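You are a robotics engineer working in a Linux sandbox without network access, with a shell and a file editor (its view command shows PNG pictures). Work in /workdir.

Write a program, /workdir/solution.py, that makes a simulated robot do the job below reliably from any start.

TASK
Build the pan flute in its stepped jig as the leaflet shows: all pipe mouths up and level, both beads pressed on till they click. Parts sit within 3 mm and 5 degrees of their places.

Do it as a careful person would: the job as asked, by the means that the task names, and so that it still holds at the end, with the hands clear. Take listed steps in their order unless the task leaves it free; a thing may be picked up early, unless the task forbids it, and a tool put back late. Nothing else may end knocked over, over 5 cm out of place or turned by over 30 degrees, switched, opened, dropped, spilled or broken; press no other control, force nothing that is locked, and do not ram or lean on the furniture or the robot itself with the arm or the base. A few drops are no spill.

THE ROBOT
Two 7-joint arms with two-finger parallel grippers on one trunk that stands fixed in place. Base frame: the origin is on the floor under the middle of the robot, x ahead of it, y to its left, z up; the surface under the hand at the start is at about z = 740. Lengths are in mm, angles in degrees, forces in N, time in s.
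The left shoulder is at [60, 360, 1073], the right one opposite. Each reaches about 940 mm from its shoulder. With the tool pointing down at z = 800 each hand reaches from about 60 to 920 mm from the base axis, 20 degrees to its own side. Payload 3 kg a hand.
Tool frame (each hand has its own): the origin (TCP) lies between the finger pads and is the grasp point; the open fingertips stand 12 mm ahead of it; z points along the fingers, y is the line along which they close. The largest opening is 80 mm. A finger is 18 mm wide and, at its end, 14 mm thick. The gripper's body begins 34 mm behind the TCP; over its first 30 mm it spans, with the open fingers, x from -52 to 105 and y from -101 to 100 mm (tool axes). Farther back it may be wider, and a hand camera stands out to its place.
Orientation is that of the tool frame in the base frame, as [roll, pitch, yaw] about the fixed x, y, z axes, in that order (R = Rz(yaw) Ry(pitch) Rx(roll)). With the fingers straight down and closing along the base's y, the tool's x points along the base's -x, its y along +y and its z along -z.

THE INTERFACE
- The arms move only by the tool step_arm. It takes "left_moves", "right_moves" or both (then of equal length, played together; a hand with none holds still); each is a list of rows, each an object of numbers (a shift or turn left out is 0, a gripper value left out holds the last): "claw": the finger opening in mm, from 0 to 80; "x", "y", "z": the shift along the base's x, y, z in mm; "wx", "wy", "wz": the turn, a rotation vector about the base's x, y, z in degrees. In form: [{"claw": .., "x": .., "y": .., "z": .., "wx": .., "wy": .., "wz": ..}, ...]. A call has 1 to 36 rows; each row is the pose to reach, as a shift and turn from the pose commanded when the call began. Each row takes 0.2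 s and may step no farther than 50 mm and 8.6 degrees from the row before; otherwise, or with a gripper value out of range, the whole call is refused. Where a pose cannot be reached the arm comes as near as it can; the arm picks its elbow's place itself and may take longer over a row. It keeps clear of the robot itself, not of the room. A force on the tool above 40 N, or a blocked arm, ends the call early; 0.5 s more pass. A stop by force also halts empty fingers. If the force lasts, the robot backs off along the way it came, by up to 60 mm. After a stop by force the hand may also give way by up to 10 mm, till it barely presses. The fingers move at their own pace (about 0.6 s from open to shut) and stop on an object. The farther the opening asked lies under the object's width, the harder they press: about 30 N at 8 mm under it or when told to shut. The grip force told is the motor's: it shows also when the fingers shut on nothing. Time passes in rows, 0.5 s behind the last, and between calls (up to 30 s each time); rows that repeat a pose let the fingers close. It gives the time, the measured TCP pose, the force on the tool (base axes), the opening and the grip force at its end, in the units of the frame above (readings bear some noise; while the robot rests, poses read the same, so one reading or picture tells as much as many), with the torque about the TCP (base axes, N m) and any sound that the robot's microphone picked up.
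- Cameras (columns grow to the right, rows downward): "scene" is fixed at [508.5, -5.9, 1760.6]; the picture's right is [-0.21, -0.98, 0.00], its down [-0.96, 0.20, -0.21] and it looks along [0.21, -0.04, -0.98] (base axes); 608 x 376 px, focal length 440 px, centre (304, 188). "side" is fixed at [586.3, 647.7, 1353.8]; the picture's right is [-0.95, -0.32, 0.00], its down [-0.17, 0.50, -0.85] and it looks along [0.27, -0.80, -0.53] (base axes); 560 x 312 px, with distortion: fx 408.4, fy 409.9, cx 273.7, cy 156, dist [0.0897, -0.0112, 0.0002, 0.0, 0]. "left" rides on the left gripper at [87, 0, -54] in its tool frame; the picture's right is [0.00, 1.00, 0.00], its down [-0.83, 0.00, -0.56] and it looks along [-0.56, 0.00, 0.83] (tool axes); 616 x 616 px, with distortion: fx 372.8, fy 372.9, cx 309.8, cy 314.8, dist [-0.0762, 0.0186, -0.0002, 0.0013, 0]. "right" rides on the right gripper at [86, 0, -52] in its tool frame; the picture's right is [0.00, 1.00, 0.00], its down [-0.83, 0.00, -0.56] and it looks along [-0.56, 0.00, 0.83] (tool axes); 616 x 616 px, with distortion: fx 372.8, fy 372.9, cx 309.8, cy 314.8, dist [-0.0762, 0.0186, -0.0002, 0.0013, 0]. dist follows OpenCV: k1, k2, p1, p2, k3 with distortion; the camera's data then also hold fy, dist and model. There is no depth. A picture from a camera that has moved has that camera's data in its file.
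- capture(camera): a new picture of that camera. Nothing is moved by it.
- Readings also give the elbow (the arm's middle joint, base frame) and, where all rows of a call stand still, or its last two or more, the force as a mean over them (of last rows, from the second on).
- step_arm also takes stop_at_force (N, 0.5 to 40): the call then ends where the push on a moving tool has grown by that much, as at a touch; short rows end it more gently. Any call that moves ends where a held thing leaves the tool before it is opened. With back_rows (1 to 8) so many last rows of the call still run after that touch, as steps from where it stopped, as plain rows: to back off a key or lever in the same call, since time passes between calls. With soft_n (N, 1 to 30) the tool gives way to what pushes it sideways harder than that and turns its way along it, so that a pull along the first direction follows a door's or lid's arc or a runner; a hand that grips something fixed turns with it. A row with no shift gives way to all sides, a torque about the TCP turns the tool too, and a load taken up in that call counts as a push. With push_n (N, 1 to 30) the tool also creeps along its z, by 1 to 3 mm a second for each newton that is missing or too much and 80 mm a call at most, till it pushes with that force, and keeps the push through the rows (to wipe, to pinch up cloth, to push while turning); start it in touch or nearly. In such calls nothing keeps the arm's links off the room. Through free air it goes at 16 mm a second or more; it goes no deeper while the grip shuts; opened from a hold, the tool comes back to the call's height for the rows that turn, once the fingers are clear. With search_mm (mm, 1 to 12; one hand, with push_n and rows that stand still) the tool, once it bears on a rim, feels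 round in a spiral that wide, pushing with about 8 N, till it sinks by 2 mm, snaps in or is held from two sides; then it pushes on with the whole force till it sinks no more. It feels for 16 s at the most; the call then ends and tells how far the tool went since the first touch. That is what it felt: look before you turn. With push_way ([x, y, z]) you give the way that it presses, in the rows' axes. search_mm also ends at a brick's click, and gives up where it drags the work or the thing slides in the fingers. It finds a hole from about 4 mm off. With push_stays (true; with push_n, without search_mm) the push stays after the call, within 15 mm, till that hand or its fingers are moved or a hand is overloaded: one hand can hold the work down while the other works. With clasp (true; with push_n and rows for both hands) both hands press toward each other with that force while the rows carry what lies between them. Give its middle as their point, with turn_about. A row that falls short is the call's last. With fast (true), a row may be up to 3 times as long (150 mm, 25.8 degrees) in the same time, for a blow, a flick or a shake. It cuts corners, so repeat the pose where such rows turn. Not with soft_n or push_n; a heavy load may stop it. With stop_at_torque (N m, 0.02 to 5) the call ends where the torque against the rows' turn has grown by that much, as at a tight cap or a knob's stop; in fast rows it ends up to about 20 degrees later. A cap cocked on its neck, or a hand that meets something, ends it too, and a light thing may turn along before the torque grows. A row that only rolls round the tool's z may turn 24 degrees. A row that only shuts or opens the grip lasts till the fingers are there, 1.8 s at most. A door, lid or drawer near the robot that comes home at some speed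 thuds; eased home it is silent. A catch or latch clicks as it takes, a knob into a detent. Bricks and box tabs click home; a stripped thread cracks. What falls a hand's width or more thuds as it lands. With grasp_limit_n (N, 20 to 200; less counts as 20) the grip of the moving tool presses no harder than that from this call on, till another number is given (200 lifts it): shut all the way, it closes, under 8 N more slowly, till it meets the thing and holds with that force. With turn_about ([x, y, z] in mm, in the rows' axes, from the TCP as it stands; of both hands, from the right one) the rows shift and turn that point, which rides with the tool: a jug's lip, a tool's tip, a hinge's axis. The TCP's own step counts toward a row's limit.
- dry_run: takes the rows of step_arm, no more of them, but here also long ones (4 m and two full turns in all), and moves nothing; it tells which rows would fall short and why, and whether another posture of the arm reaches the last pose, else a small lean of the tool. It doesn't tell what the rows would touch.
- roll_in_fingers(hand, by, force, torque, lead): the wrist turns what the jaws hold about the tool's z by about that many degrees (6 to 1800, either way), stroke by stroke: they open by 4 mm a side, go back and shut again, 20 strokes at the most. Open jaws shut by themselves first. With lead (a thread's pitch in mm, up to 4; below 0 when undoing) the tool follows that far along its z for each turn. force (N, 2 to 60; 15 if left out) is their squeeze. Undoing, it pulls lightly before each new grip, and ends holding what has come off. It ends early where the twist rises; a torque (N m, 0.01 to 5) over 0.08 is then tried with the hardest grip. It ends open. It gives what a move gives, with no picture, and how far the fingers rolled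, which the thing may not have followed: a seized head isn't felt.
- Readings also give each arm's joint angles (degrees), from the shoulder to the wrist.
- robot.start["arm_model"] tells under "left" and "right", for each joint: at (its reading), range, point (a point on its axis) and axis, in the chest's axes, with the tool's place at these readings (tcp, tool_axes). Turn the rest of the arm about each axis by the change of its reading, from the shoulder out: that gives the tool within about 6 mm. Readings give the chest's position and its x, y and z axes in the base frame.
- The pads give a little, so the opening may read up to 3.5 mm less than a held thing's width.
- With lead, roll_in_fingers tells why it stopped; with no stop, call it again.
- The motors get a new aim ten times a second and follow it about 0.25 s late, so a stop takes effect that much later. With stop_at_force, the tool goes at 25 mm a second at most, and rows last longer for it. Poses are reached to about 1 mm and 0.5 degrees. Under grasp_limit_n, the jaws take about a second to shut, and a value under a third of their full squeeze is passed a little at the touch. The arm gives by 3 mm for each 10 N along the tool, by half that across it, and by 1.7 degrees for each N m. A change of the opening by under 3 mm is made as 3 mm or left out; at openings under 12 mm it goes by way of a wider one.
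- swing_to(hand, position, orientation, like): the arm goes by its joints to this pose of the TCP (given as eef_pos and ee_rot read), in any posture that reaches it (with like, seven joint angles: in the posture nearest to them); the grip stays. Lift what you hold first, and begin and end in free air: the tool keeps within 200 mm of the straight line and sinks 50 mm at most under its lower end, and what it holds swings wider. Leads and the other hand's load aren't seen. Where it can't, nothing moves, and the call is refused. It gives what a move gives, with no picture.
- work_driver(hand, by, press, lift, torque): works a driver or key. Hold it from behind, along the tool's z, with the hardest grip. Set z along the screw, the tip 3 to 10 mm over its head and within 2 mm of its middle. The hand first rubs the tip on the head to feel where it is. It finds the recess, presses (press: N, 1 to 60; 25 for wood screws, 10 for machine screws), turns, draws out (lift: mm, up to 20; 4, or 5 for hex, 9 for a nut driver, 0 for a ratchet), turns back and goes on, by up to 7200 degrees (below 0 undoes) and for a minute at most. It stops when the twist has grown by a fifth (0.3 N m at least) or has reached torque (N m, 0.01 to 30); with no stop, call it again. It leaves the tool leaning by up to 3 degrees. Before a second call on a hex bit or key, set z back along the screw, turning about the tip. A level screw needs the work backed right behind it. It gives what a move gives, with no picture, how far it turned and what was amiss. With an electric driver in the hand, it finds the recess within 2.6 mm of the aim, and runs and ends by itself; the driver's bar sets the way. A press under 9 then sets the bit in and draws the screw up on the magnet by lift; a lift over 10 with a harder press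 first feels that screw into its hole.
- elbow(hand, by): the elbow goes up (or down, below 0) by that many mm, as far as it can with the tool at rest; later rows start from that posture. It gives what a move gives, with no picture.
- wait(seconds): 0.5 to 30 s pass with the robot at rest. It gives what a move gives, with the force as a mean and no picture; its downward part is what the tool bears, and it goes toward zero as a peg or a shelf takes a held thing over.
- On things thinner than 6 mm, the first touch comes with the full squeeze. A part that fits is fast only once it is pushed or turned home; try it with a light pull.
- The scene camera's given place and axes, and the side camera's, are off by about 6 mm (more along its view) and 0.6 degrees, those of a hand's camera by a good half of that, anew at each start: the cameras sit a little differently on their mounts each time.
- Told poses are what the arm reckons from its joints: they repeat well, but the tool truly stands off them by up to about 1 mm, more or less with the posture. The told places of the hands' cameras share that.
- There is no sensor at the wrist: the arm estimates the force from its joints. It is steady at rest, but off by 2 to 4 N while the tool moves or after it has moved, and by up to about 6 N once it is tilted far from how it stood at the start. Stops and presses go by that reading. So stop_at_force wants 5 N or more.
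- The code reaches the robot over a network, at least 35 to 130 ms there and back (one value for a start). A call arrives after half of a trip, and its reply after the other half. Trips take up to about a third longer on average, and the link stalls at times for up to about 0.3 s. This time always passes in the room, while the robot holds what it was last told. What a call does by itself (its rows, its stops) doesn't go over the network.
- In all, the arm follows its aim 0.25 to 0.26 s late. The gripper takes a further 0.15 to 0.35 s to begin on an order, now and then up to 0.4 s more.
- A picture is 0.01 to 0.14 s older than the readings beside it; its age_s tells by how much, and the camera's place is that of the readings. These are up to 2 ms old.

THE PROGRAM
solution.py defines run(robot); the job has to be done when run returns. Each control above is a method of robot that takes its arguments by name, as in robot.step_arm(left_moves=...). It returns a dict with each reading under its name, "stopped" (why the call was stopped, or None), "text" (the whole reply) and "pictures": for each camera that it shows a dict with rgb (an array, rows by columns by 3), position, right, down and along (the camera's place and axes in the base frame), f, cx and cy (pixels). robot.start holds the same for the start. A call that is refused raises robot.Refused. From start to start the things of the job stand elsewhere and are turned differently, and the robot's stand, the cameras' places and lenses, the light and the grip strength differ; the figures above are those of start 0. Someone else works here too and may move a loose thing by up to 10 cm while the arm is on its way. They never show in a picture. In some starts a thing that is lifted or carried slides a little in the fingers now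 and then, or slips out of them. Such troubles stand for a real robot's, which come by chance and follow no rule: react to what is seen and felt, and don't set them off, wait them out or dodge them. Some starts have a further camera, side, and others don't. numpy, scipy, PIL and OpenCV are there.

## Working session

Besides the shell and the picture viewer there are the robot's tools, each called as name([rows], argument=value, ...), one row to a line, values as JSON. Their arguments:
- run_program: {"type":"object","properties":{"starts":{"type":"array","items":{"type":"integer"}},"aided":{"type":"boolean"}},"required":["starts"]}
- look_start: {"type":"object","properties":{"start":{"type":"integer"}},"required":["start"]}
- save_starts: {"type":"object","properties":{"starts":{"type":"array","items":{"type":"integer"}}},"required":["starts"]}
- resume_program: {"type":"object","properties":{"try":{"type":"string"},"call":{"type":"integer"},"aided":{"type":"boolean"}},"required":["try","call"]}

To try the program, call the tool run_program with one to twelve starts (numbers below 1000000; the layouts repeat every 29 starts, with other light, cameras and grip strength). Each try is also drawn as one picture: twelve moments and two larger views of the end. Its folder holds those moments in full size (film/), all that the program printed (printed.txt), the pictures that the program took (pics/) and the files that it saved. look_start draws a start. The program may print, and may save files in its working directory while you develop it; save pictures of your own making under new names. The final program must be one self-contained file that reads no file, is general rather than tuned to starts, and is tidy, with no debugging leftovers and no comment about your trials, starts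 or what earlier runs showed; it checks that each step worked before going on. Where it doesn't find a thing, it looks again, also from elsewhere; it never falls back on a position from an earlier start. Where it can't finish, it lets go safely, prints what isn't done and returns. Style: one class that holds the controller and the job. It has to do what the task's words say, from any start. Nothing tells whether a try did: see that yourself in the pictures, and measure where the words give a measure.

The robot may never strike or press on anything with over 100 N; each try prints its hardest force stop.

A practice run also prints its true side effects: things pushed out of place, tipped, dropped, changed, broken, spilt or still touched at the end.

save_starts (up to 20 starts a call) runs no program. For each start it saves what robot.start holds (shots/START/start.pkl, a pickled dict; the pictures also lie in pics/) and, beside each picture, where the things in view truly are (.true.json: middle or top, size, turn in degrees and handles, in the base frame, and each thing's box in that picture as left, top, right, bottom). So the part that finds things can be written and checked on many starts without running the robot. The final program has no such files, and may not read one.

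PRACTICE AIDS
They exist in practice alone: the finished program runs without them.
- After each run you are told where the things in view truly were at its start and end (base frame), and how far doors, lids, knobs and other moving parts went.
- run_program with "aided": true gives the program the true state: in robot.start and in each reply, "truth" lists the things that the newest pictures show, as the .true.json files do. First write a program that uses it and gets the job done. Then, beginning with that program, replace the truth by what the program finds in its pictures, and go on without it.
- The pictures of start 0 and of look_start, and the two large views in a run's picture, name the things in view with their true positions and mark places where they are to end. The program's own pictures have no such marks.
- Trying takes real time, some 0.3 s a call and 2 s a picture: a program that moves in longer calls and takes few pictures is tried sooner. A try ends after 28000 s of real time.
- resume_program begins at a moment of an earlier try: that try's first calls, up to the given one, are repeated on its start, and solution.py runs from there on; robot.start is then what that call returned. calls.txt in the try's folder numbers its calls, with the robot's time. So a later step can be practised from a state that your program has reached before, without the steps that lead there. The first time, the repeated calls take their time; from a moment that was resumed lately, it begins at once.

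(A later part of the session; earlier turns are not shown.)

run_program(starts=[500,501,502,503,504,505,506,507,508,509,510,511], aided=false)

```text
start 500: the program ran to its end; ended at 362 s after 225 calls; force stops 0; side effects: none; picture: runs/030_start500/film.png
truly, at the start (base frame, mm): pegged flute bar middle [439.0, 153.0, 767.0], turned 12.0 degrees; upper flute bar middle [267.0, 129.0, 747.0], turned -84.0 degrees; flute pipe middle [698.0, 15.0, 812.0], turned -180.0 degrees; flute pipe middle [698.0, 165.0, 805.0], turned 180.0 degrees; flute pipe middle [742.0, 40.0, 798.0], turned 180.0 degrees; flute pipe middle [742.0, 140.0, 795.0], turned 180.0 degrees; flute pipe middle [698.0, 65.0, 790.0], turned 180.0 degrees; flute pipe middle [698.0, 115.0, 785.0], turned 180.0 degrees; flute pipe middle [742.0, 90.0, 780.0], turned 180.0 degrees; locking bead middle [534.0, -72.0, 749.0], turned -53.0 degrees; locking bead middle [657.0, -91.0, 749.0], turned -168.0 degrees; leaflet middle [600.0, -258.0, 873.0], turned -170.0 degrees
truly, at the end (base frame, mm): pegged flute bar middle [515.0, 35.0, 859.0], turned 0.0 degrees; upper flute bar middle [516.0, 35.0, 869.0], turned 180.0 degrees; flute pipe middle [579.0, 36.0, 827.0], turned -140.0 degrees; flute pipe middle [557.0, 34.0, 835.0], turned -131.0 degrees; flute pipe middle [537.0, 34.0, 842.0], turned -120.0 degrees; flute pipe middle [516.0, 35.0, 845.0], turned -131.0 degrees; flute pipe middle [495.0, 34.0, 850.0], turned -80.0 degrees; flute pipe middle [473.0, 35.0, 855.0], turned -111.0 degrees; flute pipe middle [453.0, 35.0, 859.0], turned -119.0 degrees; locking bead middle [425.0, 35.0, 885.0], turned 20.0 degrees; locking bead middle [605.0, 35.0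, 885.0], turned -83.0 degrees
truly, parts that move: teal gift box inner wall turns from 90 (shut) to 0 (open) degrees: -0 at the start, -0 to -0 on the way, -0 at the end; teal gift box wall top turns from 90 (shut) to 0 (open) degrees: -0 at the start, -0 to -0 on the way, -0 at the end; teal gift box left front ear turns from 90 (shut) to 0 (open) degrees: -0 at the start, -0 to -0 on the way, -0 at the end; teal gift box front wall turns from 90 (shut) to 0 (open) degrees: -0 at the start, -0 to -0 on the way, -0 at the end; teal gift box right front ear turns from 90 (shut) to 0 (open) degrees: -0 at the start, -0 to -0 on the way, -0 at the end
The pan flute is built.

start 501: the program ran to its end; ended at 371 s after 230 calls; force stops 0; side effects: none; picture: runs/030_start501/film.png
truly, at the start (base frame, mm): pegged flute bar middle [847.0, -71.0, 767.0], turned 103.0 degrees; upper flute bar middle [714.0, -293.0, 747.0], turned -42.0 degrees; flute pipe middle [785.0, 98.0, 812.0], turned -90.0 degrees; flute pipe middle [635.0, 98.0, 805.0], turned -90.0 degrees; flute pipe middle [760.0, 142.0, 798.0], turned -90.0 degrees; flute pipe middle [660.0, 142.0, 795.0], turned -90.0 degrees; flute pipe middle [735.0, 98.0, 790.0], turned -90.0 degrees; flute pipe middle [685.0, 98.0, 785.0], turned -90.0 degrees; flute pipe middle [710.0, 142.0, 780.0], turned -90.0 degrees; locking bead middle [688.0, -149.0, 749.0], turned 124.0 degrees; locking bead middle [602.0, -143.0, 749.0], turned 112.0 degrees; teal gift box left front ear middle [613.0, 336.0, 741.0], turned to -0.0 degrees (shut 90.0, open 0.0); teal gift box wall top middle [715.0, 307.0, 741.0], turned to -0.0 degrees (shut 90.0, open 0.0); teal gift box front wall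 middle [715.0, 336.0, 741.0], turned to -0.0 degrees (shut 90.0, open 0.0); teal gift box inner wall middle [715.0, 278.0, 741.0], turned to -0.0 degrees (shut 90.0, open 0.0); teal gift box left side middle [613.0, 433.0, 741.0], turned to -0.0 degrees (shut 90.0, open 0.0)
truly, at the end (base frame, mm): pegged flute bar middle [765.0, -85.0, 859.0], turned 90.0 degrees; upper flute bar middle [766.0, -84.0, 869.0], turned 90.0 degrees; flute pipe middle [765.0, -22.0, 828.0], turned -51.0 degrees; flute pipe middle [766.0, -43.0, 835.0], turned -100.0 degrees; flute pipe middle [766.0, -64.0, 842.0], turned -20.0 degrees; flute pipe middle [766.0, -85.0, 845.0], turned -100.0 degrees; flute pipe middle [765.0, -106.0, 850.0], turned 0.0 degrees; flute pipe middle [765.0, -127.0, 855.0], turned -89.0 degrees; flute pipe middle [765.0, -148.0, 860.0], turned -51.0 degrees; locking bead middle [765.0, -175.0, 885.0], turned -177.0 degrees; locking bead middle [766.0, 5.0, 885.0], turned 130.0 degrees
truly, parts that move: teal gift box left front ear turns from 90 (shut) to 0 (open) degrees: -0 at the start, -0 to -0 on the way, -0 at the end; teal gift box wall top turns from 90 (shut) to 0 (open) degrees: -0 at the start, -0 to -0 on the way, -0 at the end; teal gift box front wall turns from 90 (shut) to 0 (open) degrees: -0 at the start, -0 to -0 on the way, -0 at the end; teal gift box inner wall turns from 90 (shut) to 0 (open) degrees: -0 at the start, -0 to -0 on the way, -0 at the end; teal gift box left side turns from 90 (shut) to 0 (open) degrees: -0 at the start, -0 to -0 on the way, -0 at the end; teal gift box right front ear turns from 90 (shut) to 0 (open) degrees: -0 at the start, -0 to -0 on the way, -0 at the end
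The pan flute is built.

start 502: the program ran to its end; ended at 580 s after 309 calls; force stops 0; side effects: none; picture: runs/030_start502/film.png
truly, at the start (base frame, mm): pegged flute bar middle [716.0, -251.0, 767.0], turned -177.0 degrees; upper flute bar middle [769.0, -332.0, 747.0], turned 10.0 degrees; flute pipe middle [785.0, 98.0, 812.0], turned -90.0 degrees; flute pipe middle [635.0, 98.0, 805.0], turned -90.0 degrees; flute pipe middle [760.0, 142.0, 798.0], turned -90.0 degrees; flute pipe middle [660.0, 142.0, 795.0], turned -90.0 degrees; flute pipe middle [735.0, 98.0, 790.0], turned -90.0 degrees; flute pipe middle [685.0, 98.0, 785.0], turned -90.0 degrees; flute pipe middle [710.0, 142.0, 780.0], turned -90.0 degrees; locking bead middle [652.0, -18.0, 749.0], turned 108.0 degrees; locking bead middle [655.0, -64.0, 749.0], turned 93.0 degrees; teal gift box left front ear middle [613.0, 336.0, 741.0], turned to -0.0 degrees (shut 90.0, open 0.0); teal gift box inner wall middle [715.0, 278.0, 741.0], turned to -0.0 degrees (shut 90.0, open 0.0); teal gift box wall top middle [715.0, 307.0, 741.0], turned to -0.0 degrees (shut 90.0, open 0.0); teal gift box front wall middle [715.0, 336.0, 741.0], turned to -0.0 degrees (shut 90.0, open 0.0); teal gift box left side middle [613.0, 433.0, 741.0], turned to -0.0 degrees (shut 90.0, open 0.0)
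truly, at the end (base frame, mm): pegged flute bar middle [765.0, -85.0, 859.0], turned 90.0 degrees; upper flute bar middle [766.0, -84.0, 869.0], turned 90.0 degrees; flute pipe middle [765.0, -22.0, 828.0], turned -52.0 degrees; flute pipe middle [765.0, -43.0, 835.0], turned -100.0 degrees; flute pipe middle [765.0, -64.0, 842.0], turned -20.0 degrees; flute pipe middle [765.0, -85.0, 845.0], turned 138.0 degrees; flute pipe middle [765.0, -106.0, 850.0], turned 0.0 degrees; flute pipe middle [765.0, -127.0, 855.0], turned -88.0 degrees; flute pipe middle [765.0, -148.0, 860.0], turned -56.0 degrees; locking bead middle [765.0, 5.0, 885.0], turned 171.0 degrees; locking bead middle [766.0, -175.0, 885.0], turned 127.0 degrees
truly, parts that move: teal gift box left front ear turns from 90 (shut) to 0 (open) degrees: -0 at the start, -0 to -0 on the way, -0 at the end; teal gift box inner wall turns from 90 (shut) to 0 (open) degrees: -0 at the start, -0 to -0 on the way, -0 at the end; teal gift box wall top turns from 90 (shut) to 0 (open) degrees: -0 at the start, -0 to -0 on the way, -0 at the end; teal gift box front wall turns from 90 (shut) to 0 (open) degrees: -0 at the start, -0 to -0 on the way, -0 at the end; teal gift box left side turns from 90 (shut) to 0 (open) degrees: -0 at the start, -0 to -0 on the way, -0 at the end; teal gift box right front ear turns from 90 (shut) to 0 (open) degrees: -0 at the start, -0 to -0 on the way, -0 at the end
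The pan flute is built.

start 503: the program ran to its end; ended at 357 s after 228 calls; force stops 0; side effects: none; picture: runs/030_start503/film.png
truly, at the start (base frame, mm): pegged flute bar middle [339.0, 22.0, 767.0], turned -86.0 degrees; upper flute bar middle [261.0, 136.0, 747.0], turned -94.0 degrees; flute pipe middle [698.0, 15.0, 812.0], turned 180.0 degrees; flute pipe middle [698.0, 165.0, 805.0], turned 180.0 degrees; flute pipe middle [742.0, 40.0, 798.0], turned 180.0 degrees; flute pipe middle [742.0, 140.0, 795.0], turned 180.0 degrees; flute pipe middle [698.0, 65.0, 790.0], turned 180.0 degrees; flute pipe middle [698.0, 115.0, 785.0], turned 180.0 degrees; flute pipe middle [742.0, 90.0, 780.0], turned 180.0 degrees; locking bead middle [628.0, 127.0, 749.0], turned -91.0 degrees; locking bead middle [455.0, -59.0, 749.0], turned -14.0 degrees; leaflet middle [500.0, -243.0, 873.0], turned 171.0 degrees; teal gift box inner wall middle [879.0, 85.0, 741.0], turned to -0.0 degrees (shut 90.0, open 0.0); teal gift box left front ear middle [936.0, 187.0, 741.0], turned to -0.0 degrees (shut 90.0, open 0.0); teal gift box wall top middle [907.0, 85.0, 741.0], turned to -0.0 degrees (shut 90.0, open 0.0)
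truly, at the end (base frame, mm): pegged flute bar middle [514.0, 34.0, 859.0], turned 0.0 degrees; upper flute bar middle [514.0, 34.0, 869.0], turned -180.0 degrees; flute pipe middle [578.0, 34.0, 828.0], turned -148.0 degrees; flute pipe middle [557.0, 35.0, 835.0], turned -128.0 degrees; flute pipe middle [536.0, 35.0, 842.0], turned -121.0 degrees; flute pipe middle [515.0, 35.0, 845.0], turned -129.0 degrees; flute pipe middle [494.0, 35.0, 850.0], turned -155.0 degrees; flute pipe middle [473.0, 35.0, 855.0], turned -111.0 degrees; flute pipe middle [452.0, 35.0, 860.0], turned -122.0 degrees; locking bead middle [604.0, 34.0, 885.0], turned -131.0 degrees; locking bead middle [424.0, 35.0, 885.0], turned -71.0 degrees
truly, parts that move: teal gift box inner wall turns from 90 (shut) to 0 (open) degrees: -0 at the start, -0 to -0 on the way, -0 at the end; teal gift box left front ear turns from 90 (shut) to 0 (open) degrees: -0 at the start, -0 to -0 on the way, -0 at the end; teal gift box wall top turns from 90 (shut) to 0 (open) degrees: -0 at the start, -0 to -0 on the way, -0 at the end; teal gift box front wall turns from 90 (shut) to 0 (open) degrees: -0 at the start, -0 to -0 on the way, -0 at the end; teal gift box right front ear turns from 90 (shut) to 0 (open) degrees: -0 at the start, -0 to -0 on the way, -0 at the end
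The pan flute is built.

start 504: the program ran to its end; ended at 429 s after 242 calls; force stops 0; side effects: none; picture: runs/030_start504/film.png
truly, at the start (base frame, mm): pegged flute bar middle [721.0, -206.0, 767.0], turned 175.0 degrees; upper flute bar middle [705.0, -298.0, 747.0], turned -7.0 degrees; flute pipe middle [835.0, 148.0, 812.0], turned -90.0 degrees; flute pipe middle [685.0, 148.0, 805.0], turned -90.0 degrees; flute pipe middle [810.0, 192.0, 798.0], turned -90.0 degrees; flute pipe middle [710.0, 192.0, 795.0], turned -90.0 degrees; flute pipe middle [785.0, 148.0, 790.0], turned -90.0 degrees; flute pipe middle [735.0, 148.0, 785.0], turned -90.0 degrees; flute pipe middle [760.0, 192.0, 780.0], turned -90.0 degrees; locking bead middle [676.0, 82.0, 749.0], turned 120.0 degrees; locking bead middle [720.0, -94.0, 749.0], turned 55.0 degrees; teal gift box left front ear middle [663.0, 386.0, 741.0], turned to -0.0 degrees (shut 90.0, open 0.0); teal gift box left side middle [663.0, 483.0, 741.0], turned to -0.0 degrees (shut 90.0, open 0.0); teal gift box inner wall middle [765.0, 328.0, 741.0], turned to -0.0 degrees (shut 90.0, open 0.0); teal gift box wall top middle [765.0, 357.0, 741.0], turned to -0.0 degrees (shut 90.0, open 0.0)
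truly, at the end (base frame, mm): pegged flute bar middle [815.0, -35.0, 859.0], turned -90.0 degrees; upper flute bar middle [816.0, -35.0, 869.0], turned -90.0 degrees; flute pipe middle [815.0, 28.0, 828.0], turned -111.0 degrees; flute pipe middle [815.0, 7.0, 835.0], turned -90.0 degrees; flute pipe middle [815.0, -14.0, 842.0], turned -129.0 degrees; flute pipe middle [815.0, -35.0, 845.0], turned -48.0 degrees; flute pipe middle [815.0, -56.0, 850.0], turned -40.0 degrees; flute pipe middle [815.0, -77.0, 855.0], turned -20.0 degrees; flute pipe middle [816.0, -98.0, 859.0], turned -30.0 degrees; locking bead middle [816.0, 55.0, 885.0], turned 50.0 degrees; locking bead middle [815.0, -125.0, 885.0], turned 101.0 degrees
truly, parts that move: teal gift box left front ear turns from 90 (shut) to 0 (open) degrees: -0 at the start, -0 to -0 on the way, -0 at the end; teal gift box left side turns from 90 (shut) to 0 (open) degrees: -0 at the start, -0 to -0 on the way, -0 at the end; teal gift box inner wall turns from 90 (shut) to 0 (open) degrees: -0 at the start, -0 to -0 on the way, -0 at the end; teal gift box wall top turns from 90 (shut) to 0 (open) degrees: -0 at the start, -0 to -0 on the way, -0 at the end; teal gift box front wall turns from 90 (shut) to 0 (open) degrees: -0 at the start, -0 to -0 on the way, -0 at the end; teal gift box right front ear turns from 90 (shut) to 0 (open) degrees: -0 at the start, -0 to -0 on the way, -0 at the end
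The pan flute is built.

start 505: the program ran to its end; ended at 533 s after 324 calls; force stops 0; side effects: none; picture: runs/030_start505/film.png
truly, at the start (base frame, mm): pegged flute bar middle [701.0, -223.0, 767.0], turned 8.0 degrees; upper flute bar middle [751.0, -301.0, 747.0], turned 0.0 degrees; flute pipe middle [835.0, 148.0, 812.0], turned -90.0 degrees; flute pipe middle [685.0, 148.0, 805.0], turned -90.0 degrees; flute pipe middle [810.0, 192.0, 798.0], turned -90.0 degrees; flute pipe middle [710.0, 192.0, 795.0], turned -90.0 degrees; flute pipe middle [785.0, 148.0, 790.0], turned -90.0 degrees; flute pipe middle [735.0, 148.0, 785.0], turned -90.0 degrees; flute pipe middle [760.0, 192.0, 780.0], turned -90.0 degrees; locking bead middle [890.0, 74.0, 749.0], turned -28.0 degrees; locking bead middle [728.0, 21.0, 749.0], turned 154.0 degrees; teal gift box left front ear middle [663.0, 386.0, 741.0], turned to -0.0 degrees (shut 90.0, open 0.0); teal gift box left side middle [663.0, 483.0, 741.0], turned to -0.0 degrees (shut 90.0, open 0.0); teal gift box inner wall middle [765.0, 328.0, 741.0], turned to -0.0 degrees (shut 90.0, open 0.0); teal gift box wall top middle [765.0, 357.0, 741.0], turned to -0.0 degrees (shut 90.0, open 0.0); teal gift box front wall middle [765.0, 386.0, 741.0], turned to -0.0 degrees (shut 90.0, open 0.0)
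truly, at the end (base frame, mm): pegged flute bar middle [816.0, -36.0, 859.0], turned 90.0 degrees; upper flute bar middle [815.0, -36.0, 869.0], turned 90.0 degrees; flute pipe middle [815.0, 28.0, 828.0], turned -91.0 degrees; flute pipe middle [815.0, 7.0, 835.0], turned -90.0 degrees; flute pipe middle [815.0, -14.0, 842.0], turned -129.0 degrees; flute pipe middle [815.0, -35.0, 845.0], turned -48.0 degrees; flute pipe middle [815.0, -56.0, 850.0], turned -40.0 degrees; flute pipe middle [815.0, -77.0, 855.0], turned -19.0 degrees; flute pipe middle [815.0, -98.0, 859.0], turned -30.0 degrees; locking bead middle [816.0, 54.0, 885.0], turned -5.0 degrees; locking bead middle [816.0, -126.0, 885.0], turned -167.0 degrees
truly, parts that move: teal gift box left front ear turns from 90 (shut) to 0 (open) degrees: -0 at the start, -0 to -0 on the way, -0 at the end; teal gift box left side turns from 90 (shut) to 0 (open) degrees: -0 at the start, -0 to -0 on the way, -0 at the end; teal gift box inner wall turns from 90 (shut) to 0 (open) degrees: -0 at the start, -0 to -0 on the way, -0 at the end; teal gift box wall top turns from 90 (shut) to 0 (open) degrees: -0 at the start, -0 to -0 on the way, -0 at the end; teal gift box front wall turns from 90 (shut) to 0 (open) degrees: -0 at the start, -0 to -0 on the way, -0 at the end; teal gift box right front ear turns from 90 (shut) to 0 (open) degrees: -0 at the start, -0 to -0 on the way, -0 at the end
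The pan flute is built.

start 506: the program ran to its end; ended at 372 s after 157 calls; force stops 0; side effects: none; picture: runs/030_start506/film.png
truly, at the start (base frame, mm): pegged flute bar middle [685.0, -228.0, 767.0], turned 127.0 degrees; upper flute bar middle [746.0, -364.0, 747.0], turned 0.0 degrees; flute pipe middle [835.0, 48.0, 812.0], turned -90.0 degrees; flute pipe middle [685.0, 48.0, 805.0], turned -90.0 degrees; flute pipe middle [810.0, 92.0, 798.0], turned -90.0 degrees; flute pipe middle [710.0, 92.0, 795.0], turned -90.0 degrees; flute pipe middle [785.0, 48.0, 790.0], turned -90.0 degrees; flute pipe middle [735.0, 48.0, 785.0], turned -90.0 degrees; flute pipe middle [760.0, 92.0, 780.0], turned -90.0 degrees; locking bead middle [634.0, -20.0, 749.0], turned 98.0 degrees; locking bead middle [604.0, -372.0, 749.0], turned 107.0 degrees; teal gift box left front ear middle [663.0, 286.0, 741.0], turned to -0.0 degrees (shut 90.0, open 0.0); teal gift box left side middle [663.0, 383.0, 741.0], turned to -0.0 degrees (shut 90.0, open 0.0); teal gift box wall top middle [765.0, 257.0, 741.0], turned to -0.0 degrees (shut 90.0, open 0.0); teal gift box front wall middle [765.0, 286.0, 741.0], turned to -0.0 degrees (shut 90.0, open 0.0); teal gift box inner wall middle [765.0, 228.0, 741.0], turned to -0.0 degrees (shut 90.0, open 0.0)
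truly, at the end (base frame, mm): pegged flute bar middle [815.0, -135.0, 859.0], turned 90.0 degrees; upper flute bar middle [746.0, -364.0, 747.0], turned 0.0 degrees; flute pipe middle [815.0, -73.0, 828.0], turned -62.0 degrees; flute pipe middle [815.0, -93.0, 835.0], turned -59.0 degrees; flute pipe middle [815.0, -115.0, 842.0], turned -34.0 degrees; flute pipe middle [762.0, -1.0, 770.0], turned -43.0 degrees; flute pipe middle [785.0, 48.0, 790.0], turned -91.0 degrees; flute pipe middle [735.0, 48.0, 785.0], turned -90.0 degrees; flute pipe middle [760.0, 92.0, 780.0], turned -90.0 degrees; locking bead middle [634.0, -20.0, 749.0], turned 98.0 degrees; locking bead middle [604.0, -372.0, 749.0], turned 107.0 degrees
truly, parts that move: teal gift box left front ear turns from 90 (shut) to 0 (open) degrees: -0 at the start, -0 to -0 on the way, -0 at the end; teal gift box left side turns from 90 (shut) to 0 (open) degrees: -0 at the start, -0 to -0 on the way, -0 at the end; teal gift box wall top turns from 90 (shut) to 0 (open) degrees: -0 at the start, -0 to -0 on the way, -0 at the end; teal gift box front wall turns from 90 (shut) to 0 (open) degrees: -0 at the start, -0 to -0 on the way, -0 at the end; teal gift box inner wall turns from 90 (shut) to 0 (open) degrees: -0 at the start, -0 to -0 on the way, -0 at the end; teal gift box right front ear turns from 90 (shut) to 0 (open) degrees: -0 at the start, -0 to -0 on the way, -0 at the end
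Not in place: green pipe, teal pipe, blue pipe, purple pipe, upper bar, first bead, second bead (no hand can take the green pipe from where it lies).

start 507: the program ran to its end; ended at 358 s after 233 calls; force stops 0; side effects: none; picture: runs/030_start507/film.png
truly, at the start (base frame, mm): pegged flute bar middle [350.0, 48.0, 767.0], turned -103.0 degrees; upper flute bar middle [510.0, 120.0, 747.0], turned -3.0 degrees; flute pipe middle [698.0, -85.0, 812.0], turned 180.0 degrees; flute pipe middle [698.0, 65.0, 805.0], turned 180.0 degrees; flute pipe middle [742.0, -60.0, 798.0], turned 180.0 degrees; flute pipe middle [742.0, 40.0, 795.0], turned 180.0 degrees; flute pipe middle [698.0, -35.0, 790.0], turned 180.0 degrees; flute pipe middle [698.0, 15.0, 785.0], turned 180.0 degrees; flute pipe middle [742.0, -10.0, 780.0], turned 180.0 degrees; locking bead middle [489.0, -177.0, 749.0], turned 57.0 degrees; locking bead middle [266.0, 106.0, 749.0], turned 45.0 degrees; leaflet middle [623.0, -324.0, 873.0], turned 176.0 degrees
truly, at the end (base frame, mm): pegged flute bar middle [515.0, -65.0, 859.0], turned -180.0 degrees; upper flute bar middle [515.0, -64.0, 869.0], turned -180.0 degrees; flute pipe middle [578.0, -65.0, 828.0], turned 160.0 degrees; flute pipe middle [557.0, -65.0, 835.0], turned 111.0 degrees; flute pipe middle [536.0, -64.0, 842.0], turned 120.0 degrees; flute pipe middle [515.0, -65.0, 845.0], turned 110.0 degrees; flute pipe middle [494.0, -65.0, 850.0], turned 121.0 degrees; flute pipe middle [473.0, -65.0, 855.0], turned 112.0 degrees; flute pipe middle [452.0, -65.0, 859.0], turned -79.0 degrees; locking bead middle [605.0, -65.0, 885.0], turned -14.0 degrees; locking bead middle [425.0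, -65.0, 885.0], turned -38.0 degrees
truly, parts that move: teal gift box inner wall turns from 90 (shut) to 0 (open) degrees: -0 at the start, -0 to -0 on the way, -0 at the end; teal gift box wall top turns from 90 (shut) to 0 (open) degrees: -0 at the start, -0 to -0 on the way, -0 at the end; teal gift box right front ear turns from 90 (shut) to 0 (open) degrees: -0 at the start, -0 to -0 on the way, -0 at the end; teal gift box front wall turns from 90 (shut) to 0 (open) degrees: -0 at the start, -0 to -0 on the way, -0 at the end; teal gift box left front ear turns from 90 (shut) to 0 (open) degrees: -0 at the start, -0 to -0 on the way, -0 at the end
The pan flute is built.

start 508: the program ran to its end; ended at 324 s after 214 calls; force stops 0; side effects: none; picture: runs/030_start508/film.png
truly, at the start (base frame, mm): pegged flute bar middle [454.0, 109.0, 767.0], turned -27.0 degrees; upper flute bar middle [298.0, -41.0, 747.0], turned -89.0 degrees; flute pipe middle [698.0, -85.0, 812.0], turned -180.0 degrees; flute pipe middle [698.0, 65.0, 805.0], turned 180.0 degrees; flute pipe middle [742.0, -60.0, 798.0], turned 180.0 degrees; flute pipe middle [742.0, 40.0, 795.0], turned 180.0 degrees; flute pipe middle [698.0, -35.0, 790.0], turned 180.0 degrees; flute pipe middle [698.0, 15.0, 785.0], turned 180.0 degrees; flute pipe middle [742.0, -10.0, 780.0], turned 180.0 degrees; locking bead middle [360.0, 4.0, 749.0], turned 71.0 degrees; locking bead middle [511.0, -146.0, 749.0], turned -46.0 degrees; leaflet middle [581.0, -322.0, 873.0], turned -169.0 degrees
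truly, at the end (base frame, mm): pegged flute bar middle [516.0, -65.0, 859.0], turned 180.0 degrees; upper flute bar middle [516.0, -65.0, 869.0], turned -180.0 degrees; flute pipe middle [579.0, -66.0, 828.0], turned 170.0 degrees; flute pipe middle [557.0, -65.0, 835.0], turned 111.0 degrees; flute pipe middle [537.0, -65.0, 842.0], turned 120.0 degrees; flute pipe middle [516.0, -65.0, 845.0], turned 109.0 degrees; flute pipe middle [494.0, -65.0, 850.0], turned 120.0 degrees; flute pipe middle [474.0, -65.0, 855.0], turned 111.0 degrees; flute pipe middle [452.0, -65.0, 860.0], turned 120.0 degrees; locking bead middle [426.0, -65.0, 885.0], turned 108.0 degrees; locking bead middle [606.0, -65.0, 885.0], turned 17.0 degrees
truly, parts that move: teal gift box inner wall turns from 90 (shut) to 0 (open) degrees: -0 at the start, -0 to -0 on the way, -0 at the end; teal gift box wall top turns from 90 (shut) to 0 (open) degrees: -0 at the start, -0 to -0 on the way, -0 at the end; teal gift box right front ear turns from 90 (shut) to 0 (open) degrees: -0 at the start, -0 to -0 on the way, -0 at the end; teal gift box front wall turns from 90 (shut) to 0 (open) degrees: -0 at the start, -0 to -0 on the way, -0 at the end; teal gift box left front ear turns from 90 (shut) to 0 (open) degrees: -0 at the start, -0 to -0 on the way, -0 at the end
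The pan flute is built.

start 509: the program ran to its end; ended at 397 s after 244 calls; force stops 0; side effects: none; picture: runs/030_start509/film.png
truly, at the start (base frame, mm): pegged flute bar middle [552.0, -92.0, 767.0], turned 95.0 degrees; upper flute bar middle [832.0, -342.0, 747.0], turned -153.0 degrees; flute pipe middle [785.0, 48.0, 812.0], turned -90.0 degrees; flute pipe middle [635.0, 48.0, 805.0], turned -90.0 degrees; flute pipe middle [760.0, 92.0, 798.0], turned -90.0 degrees; flute pipe middle [660.0, 92.0, 795.0], turned -90.0 degrees; flute pipe middle [735.0, 48.0, 790.0], turned -90.0 degrees; flute pipe middle [685.0, 48.0, 785.0], turned -90.0 degrees; flute pipe middle [710.0, 92.0, 780.0], turned -90.0 degrees; locking bead middle [721.0, 157.0, 749.0], turned -143.0 degrees; locking bead middle [651.0, -20.0, 749.0], turned -14.0 degrees; teal gift box left front ear middle [613.0, 286.0, 741.0], turned to -0.0 degrees (shut 90.0, open 0.0); teal gift box left side middle [613.0, 383.0, 741.0], turned to -0.0 degrees (shut 90.0, open 0.0); teal gift box inner wall middle [715.0, 228.0, 741.0], turned to -0.0 degrees (shut 90.0, open 0.0); teal gift box wall top middle [715.0, 257.0, 741.0], turned to -0.0 degrees (shut 90.0, open 0.0); teal gift box front wall middle [715.0, 286.0, 741.0], turned to -0.0 degrees (shut 90.0, open 0.0)
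truly, at the end (base frame, mm): pegged flute bar middle [765.0, -136.0, 859.0], turned 90.0 degrees; upper flute bar middle [765.0, -135.0, 869.0], turned -90.0 degrees; flute pipe middle [765.0, -72.0, 828.0], turned -52.0 degrees; flute pipe middle [765.0, -93.0, 835.0], turned -89.0 degrees; flute pipe middle [765.0, -114.0, 842.0], turned -39.0 degrees; flute pipe middle [765.0, -135.0, 845.0], turned -89.0 degrees; flute pipe middle [765.0, -156.0, 850.0], turned 11.0 degrees; flute pipe middle [765.0, -177.0, 855.0], turned -89.0 degrees; flute pipe middle [766.0, -198.0, 859.0], turned -71.0 degrees; locking bead middle [766.0, -46.0, 885.0], turned -117.0 degrees; locking bead middle [765.0, -226.0, 885.0], turned -72.0 degrees
truly, parts that move: teal gift box left front ear turns from 90 (shut) to 0 (open) degrees: -0 at the start, -0 to -0 on the way, -0 at the end; teal gift box left side turns from 90 (shut) to 0 (open) degrees: -0 at the start, -0 to -0 on the way, -0 at the end; teal gift box inner wall turns from 90 (shut) to 0 (open) degrees: -0 at the start, -0 to -0 on the way, -0 at the end; teal gift box wall top turns from 90 (shut) to 0 (open) degrees: -0 at the start, -0 to -0 on the way, -0 at the end; teal gift box front wall turns from 90 (shut) to 0 (open) degrees: -0 at the start, -0 to -0 on the way, -0 at the end; teal gift box right front ear turns from 90 (shut) to 0 (open) degrees: -0 at the start, -0 to -0 on the way, -0 at the end
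The pan flute is built.

start 510: the program ran to its end; ended at 361 s after 227 calls; force stops 0; side effects: none; picture: runs/030_start510/film.png
truly, at the start (base frame, mm): pegged flute bar middle [726.0, -305.0, 767.0], turned 11.0 degrees; upper flute bar middle [770.0, -398.0, 747.0], turned -3.0 degrees; flute pipe middle [785.0, 48.0, 812.0], turned -90.0 degrees; flute pipe middle [635.0, 48.0, 805.0], turned -90.0 degrees; flute pipe middle [760.0, 92.0, 798.0], turned -90.0 degrees; flute pipe middle [660.0, 92.0, 795.0], turned -90.0 degrees; flute pipe middle [735.0, 48.0, 790.0], turned -90.0 degrees; flute pipe middle [685.0, 48.0, 785.0], turned -90.0 degrees; flute pipe middle [710.0, 92.0, 780.0], turned -90.0 degrees; locking bead middle [809.0, 128.0, 749.0], turned -161.0 degrees; locking bead middle [603.0, -221.0, 749.0], turned 88.0 degrees; teal gift box left front ear middle [613.0, 286.0, 741.0], turned to -0.0 degrees (shut 90.0, open 0.0); teal gift box inner wall middle [715.0, 228.0, 741.0], turned to -0.0 degrees (shut 90.0, open 0.0); teal gift box wall top middle [715.0, 257.0, 741.0], turned to -0.0 degrees (shut 90.0, open 0.0); teal gift box front wall middle [715.0, 286.0, 741.0], turned to -0.0 degrees (shut 90.0, open 0.0); teal gift box left side middle [613.0, 383.0, 741.0], turned to -0.0 degrees (shut 90.0, open 0.0)
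truly, at the end (base frame, mm): pegged flute bar middle [766.0, -135.0, 859.0], turned -90.0 degrees; upper flute bar middle [766.0, -135.0, 869.0], turned 90.0 degrees; flute pipe middle [765.0, -72.0, 828.0], turned -51.0 degrees; flute pipe middle [766.0, -93.0, 835.0], turned -89.0 degrees; flute pipe middle [766.0, -114.0, 842.0], turned -39.0 degrees; flute pipe middle [765.0, -135.0, 845.0], turned -89.0 degrees; flute pipe middle [766.0, -156.0, 850.0], turned 11.0 degrees; flute pipe middle [765.0, -178.0, 855.0], turned -89.0 degrees; flute pipe middle [765.0, -198.0, 859.0], turned -70.0 degrees; locking bead middle [766.0, -45.0, 885.0], turned 118.0 degrees; locking bead middle [765.0, -225.0, 885.0], turned 82.0 degrees
truly, parts that move: teal gift box left front ear turns from 90 (shut) to 0 (open) degrees: -0 at the start, -0 to -0 on the way, -0 at the end; teal gift box inner wall turns from 90 (shut) to 0 (open) degrees: -0 at the start, -0 to -0 on the way, -0 at the end; teal gift box wall top turns from 90 (shut) to 0 (open) degrees: -0 at the start, -0 to -0 on the way, -0 at the end; teal gift box front wall turns from 90 (shut) to 0 (open) degrees: -0 at the start, -0 to -0 on the way, -0 at the end; teal gift box left side turns from 90 (shut) to 0 (open) degrees: -0 at the start, -0 to -0 on the way, -0 at the end; teal gift box right front ear turns from 90 (shut) to 0 (open) degrees: -0 at the start, -0 to -0 on the way, -0 at the end
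The pan flute is built.

start 511: the program ran to its end; ended at 421 s after 233 calls; force stops 0; side effects: none; picture: runs/030_start511/film.png
truly, at the start (base frame, mm): pegged flute bar middle [713.0, -235.0, 767.0], turned 5.0 degrees; upper flute bar middle [752.0, -294.0, 747.0], turned 176.0 degrees; flute pipe middle [835.0, 148.0, 812.0], turned -90.0 degrees; flute pipe middle [685.0, 148.0, 805.0], turned -90.0 degrees; flute pipe middle [810.0, 192.0, 798.0], turned -90.0 degrees; flute pipe middle [710.0, 192.0, 795.0], turned -90.0 degrees; flute pipe middle [785.0, 148.0, 790.0], turned -90.0 degrees; flute pipe middle [735.0, 148.0, 785.0], turned -90.0 degrees; flute pipe middle [760.0, 192.0, 780.0], turned -90.0 degrees; locking bead middle [726.0, -143.0, 749.0], turned -145.0 degrees; locking bead middle [695.0, -51.0, 749.0], turned 28.0 degrees; teal gift box left front ear middle [663.0, 386.0, 741.0], turned to -0.0 degrees (shut 90.0, open 0.0); teal gift box inner wall middle [765.0, 328.0, 741.0], turned to -0.0 degrees (shut 90.0, open 0.0); teal gift box wall top middle [765.0, 357.0, 741.0], turned to -0.0 degrees (shut 90.0, open 0.0); teal gift box front wall middle [765.0, 386.0, 741.0], turned to -0.0 degrees (shut 90.0, open 0.0); teal gift box left side middle [663.0, 483.0, 741.0], turned to -0.0 degrees (shut 90.0, open 0.0)
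truly, at the end (base frame, mm): pegged flute bar middle [816.0, -35.0, 859.0], turned 90.0 degrees; upper flute bar middle [816.0, -35.0, 869.0], turned -90.0 degrees; flute pipe middle [815.0, 28.0, 828.0], turned -110.0 degrees; flute pipe middle [815.0, 7.0, 835.0], turned -90.0 degrees; flute pipe middle [815.0, -13.0, 842.0], turned -129.0 degrees; flute pipe middle [815.0, -35.0, 845.0], turned -47.0 degrees; flute pipe middle [815.0, -56.0, 850.0], turned -40.0 degrees; flute pipe middle [815.0, -77.0, 855.0], turned -33.0 degrees; flute pipe middle [815.0, -98.0, 860.0], turned -30.0 degrees; locking bead middle [816.0, -125.0, 885.0], turned -107.0 degrees; locking bead middle [816.0, 55.0, 885.0], turned 31.0 degrees
truly, parts that move: teal gift box left front ear turns from 90 (shut) to 0 (open) degrees: -0 at the start, -0 to -0 on the way, -0 at the end; teal gift box inner wall turns from 90 (shut) to 0 (open) degrees: -0 at the start, -0 to -0 on the way, -0 at the end; teal gift box wall top turns from 90 (shut) to 0 (open) degrees: -0 at the start, -0 to -0 on the way, -0 at the end; teal gift box front wall turns from 90 (shut) to 0 (open) degrees: -0 at the start, -0 to -0 on the way, -0 at the end; teal gift box left side turns from 90 (shut) to 0 (open) degrees: -0 at the start, -0 to -0 on the way, -0 at the end; teal gift box right front ear turns from 90 (shut) to 0 (open) degrees: -0 at the start, -0 to -0 on the way, -0 at the end
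The pan flute is built.
```

View /workdir/runs/030_start506/film.png

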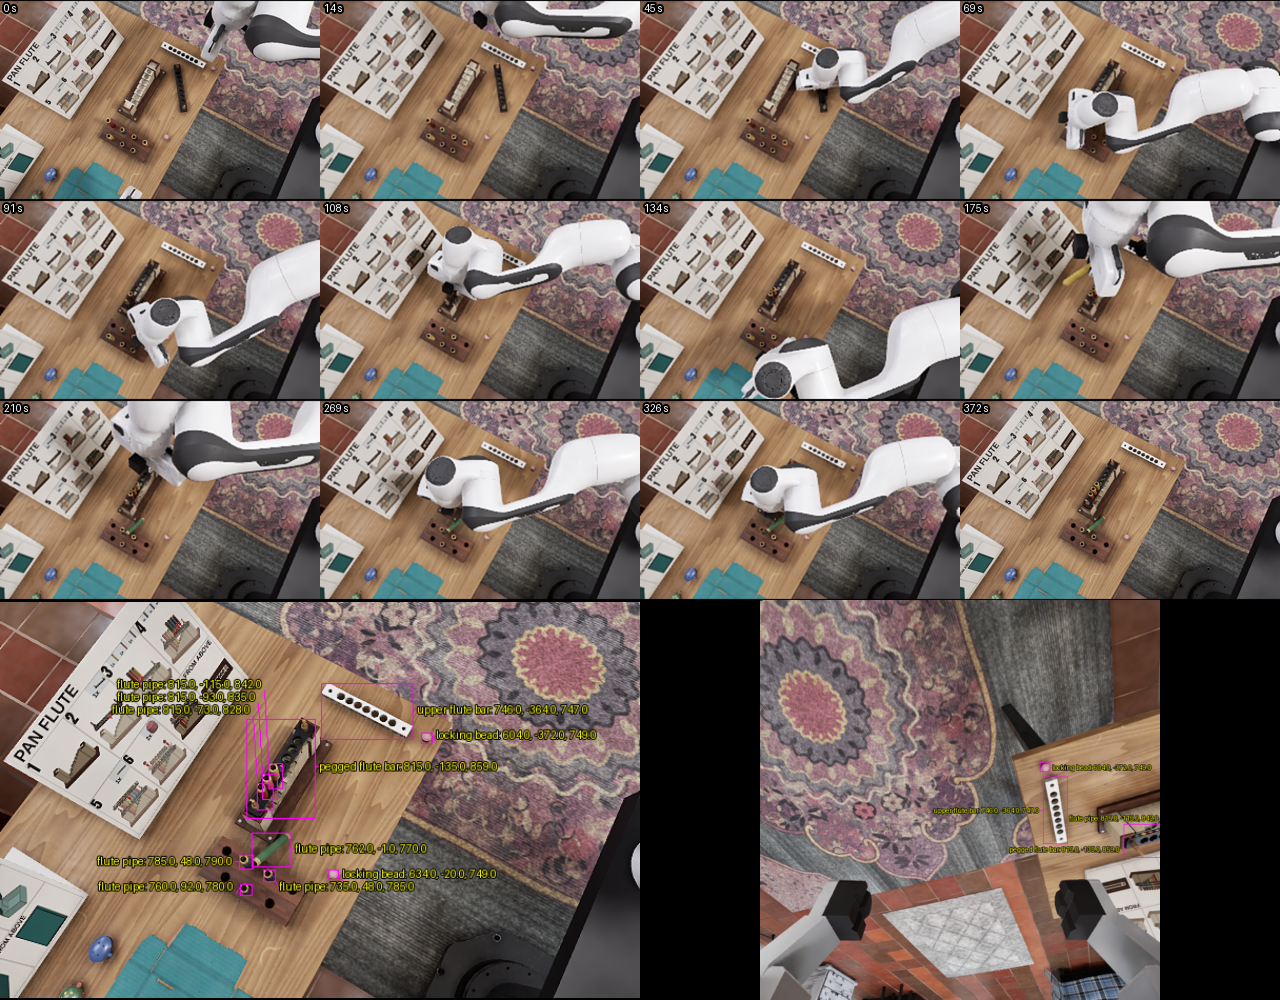

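```bash
cd /workdir && cp solution.py dev/final_v1.py && cut -c1-220 runs/030_start506/calls.txt | sed -n 70,160p; grep -c "left the tool" runs/030_*/calls.txt; ls runs/030_start506/pics | tail -40
```

```text
70 120.0 s step_arm
71 122.4 s step_arm
72 122.4 s capture
73 124.0 s step_arm
74 125.4 s step_arm
75 127.0 s step_arm
76 134.1 s step_arm
77 134.2 s capture
78 137.9 s step_arm
79 138.0 s capture
80 146.6 s step_arm
81 146.6 s capture
82 150.4 s step_arm
83 150.5 s capture
84 159.6 s step_arm
85 159.7 s capture
86 160.5 s step_arm
87 162.9 s step_arm
88 162.9 s capture
89 164.5 s step_arm
90 166.1 s step_arm
91 166.2 s capture
92 174.6 s step_arm
93 181.1 s step_arm
94 181.2 s capture
95 182.7 s step_arm
96 182.7 s capture
97 183.7 s step_arm
98 187.8 s step_arm
99 187.9 s capture
100 189.7 s step_arm
101 191.3 s step_arm
102 191.3 s capture
103 199.0 s step_arm
104 199.1 s capture
105 199.8 s step_arm
106 202.4 s step_arm
107 202.5 s capture
108 204.1 s step_arm
109 205.6 s step_arm
110 205.7 s capture
111 210.4 s step_arm
112 214.7 s step_arm
113 214.8 s capture
114 218.9 s step_arm
115 219.0 s capture
116 225.6 s step_arm
117 225.7 s capture
118 232.6 s step_arm
119 232.7 s capture
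120 240.0 s step_arm
121 242.1 s step_arm
122 242.1 s capture
123 246.2 s step_arm
124 246.3 s capture
125 255.1 s step_arm
126 255.1 s capture
127 261.8 s step_arm
128 261.9 s capture
129 269.4 s step_arm
130 274.1 s step_arm
131 274.2 s capture
132 278.3 s step_arm
133 278.4 s capture
134 286.9 s step_arm
135 287.0 s capture
136 293.6 s step_arm
137 293.7 s capture
138 301.4 s step_arm
139 306.1 s step_arm
140 306.2 s capture
141 310.3 s step_arm
142 310.4 s capture
143 319.3 s step_arm
144 319.4 s capture
145 326.0 s step_arm
146 326.1 s capture
147 334.6 s step_arm
148 339.3 s step_arm
149 339.4 s capture
150 343.5 s step_arm
151 343.6 s capture
152 352.7 s step_arm
153 352.8 s capture
154 359.5 s step_arm
155 359.6 s capture
156 367.8 s step_arm
157 372.4 s step_arm
runs/030_start500/calls.txt:0
runs/030_start501/calls.txt:0
runs/030_start502/calls.txt:0
runs/030_start503/calls.txt:0
runs/030_start504/calls.txt:0
runs/030_start505/calls.txt:0
runs/030_start506/calls.txt:0
runs/030_start507/calls.txt:0
runs/030_start508/calls.txt:0
runs/030_start509/calls.txt:0
runs/030_start510/calls.txt:0
runs/030_start511/calls.txt:0
137_right.json
137_right.png
139_right.json
139_right.png
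142_right.json
142_right.png
144_right.json
144_right.png
148_right.json
148_right.png
150_right.json
150_right.png
153_right.json
153_right.png
155_right.json
155_right.png
159_right.json
159_right.png
161_right.json
161_right.png
164_right.json
164_right.png
166_right.json
166_right.png
170_right.json
170_right.png
172_right.json
172_right.png
174_right.json
174_right.png
177_right.json
177_right.png
180_right.json
180_right.png
183_right.json
183_right.png
185_right.json
185_right.png
187_right.json
187_right.png
```

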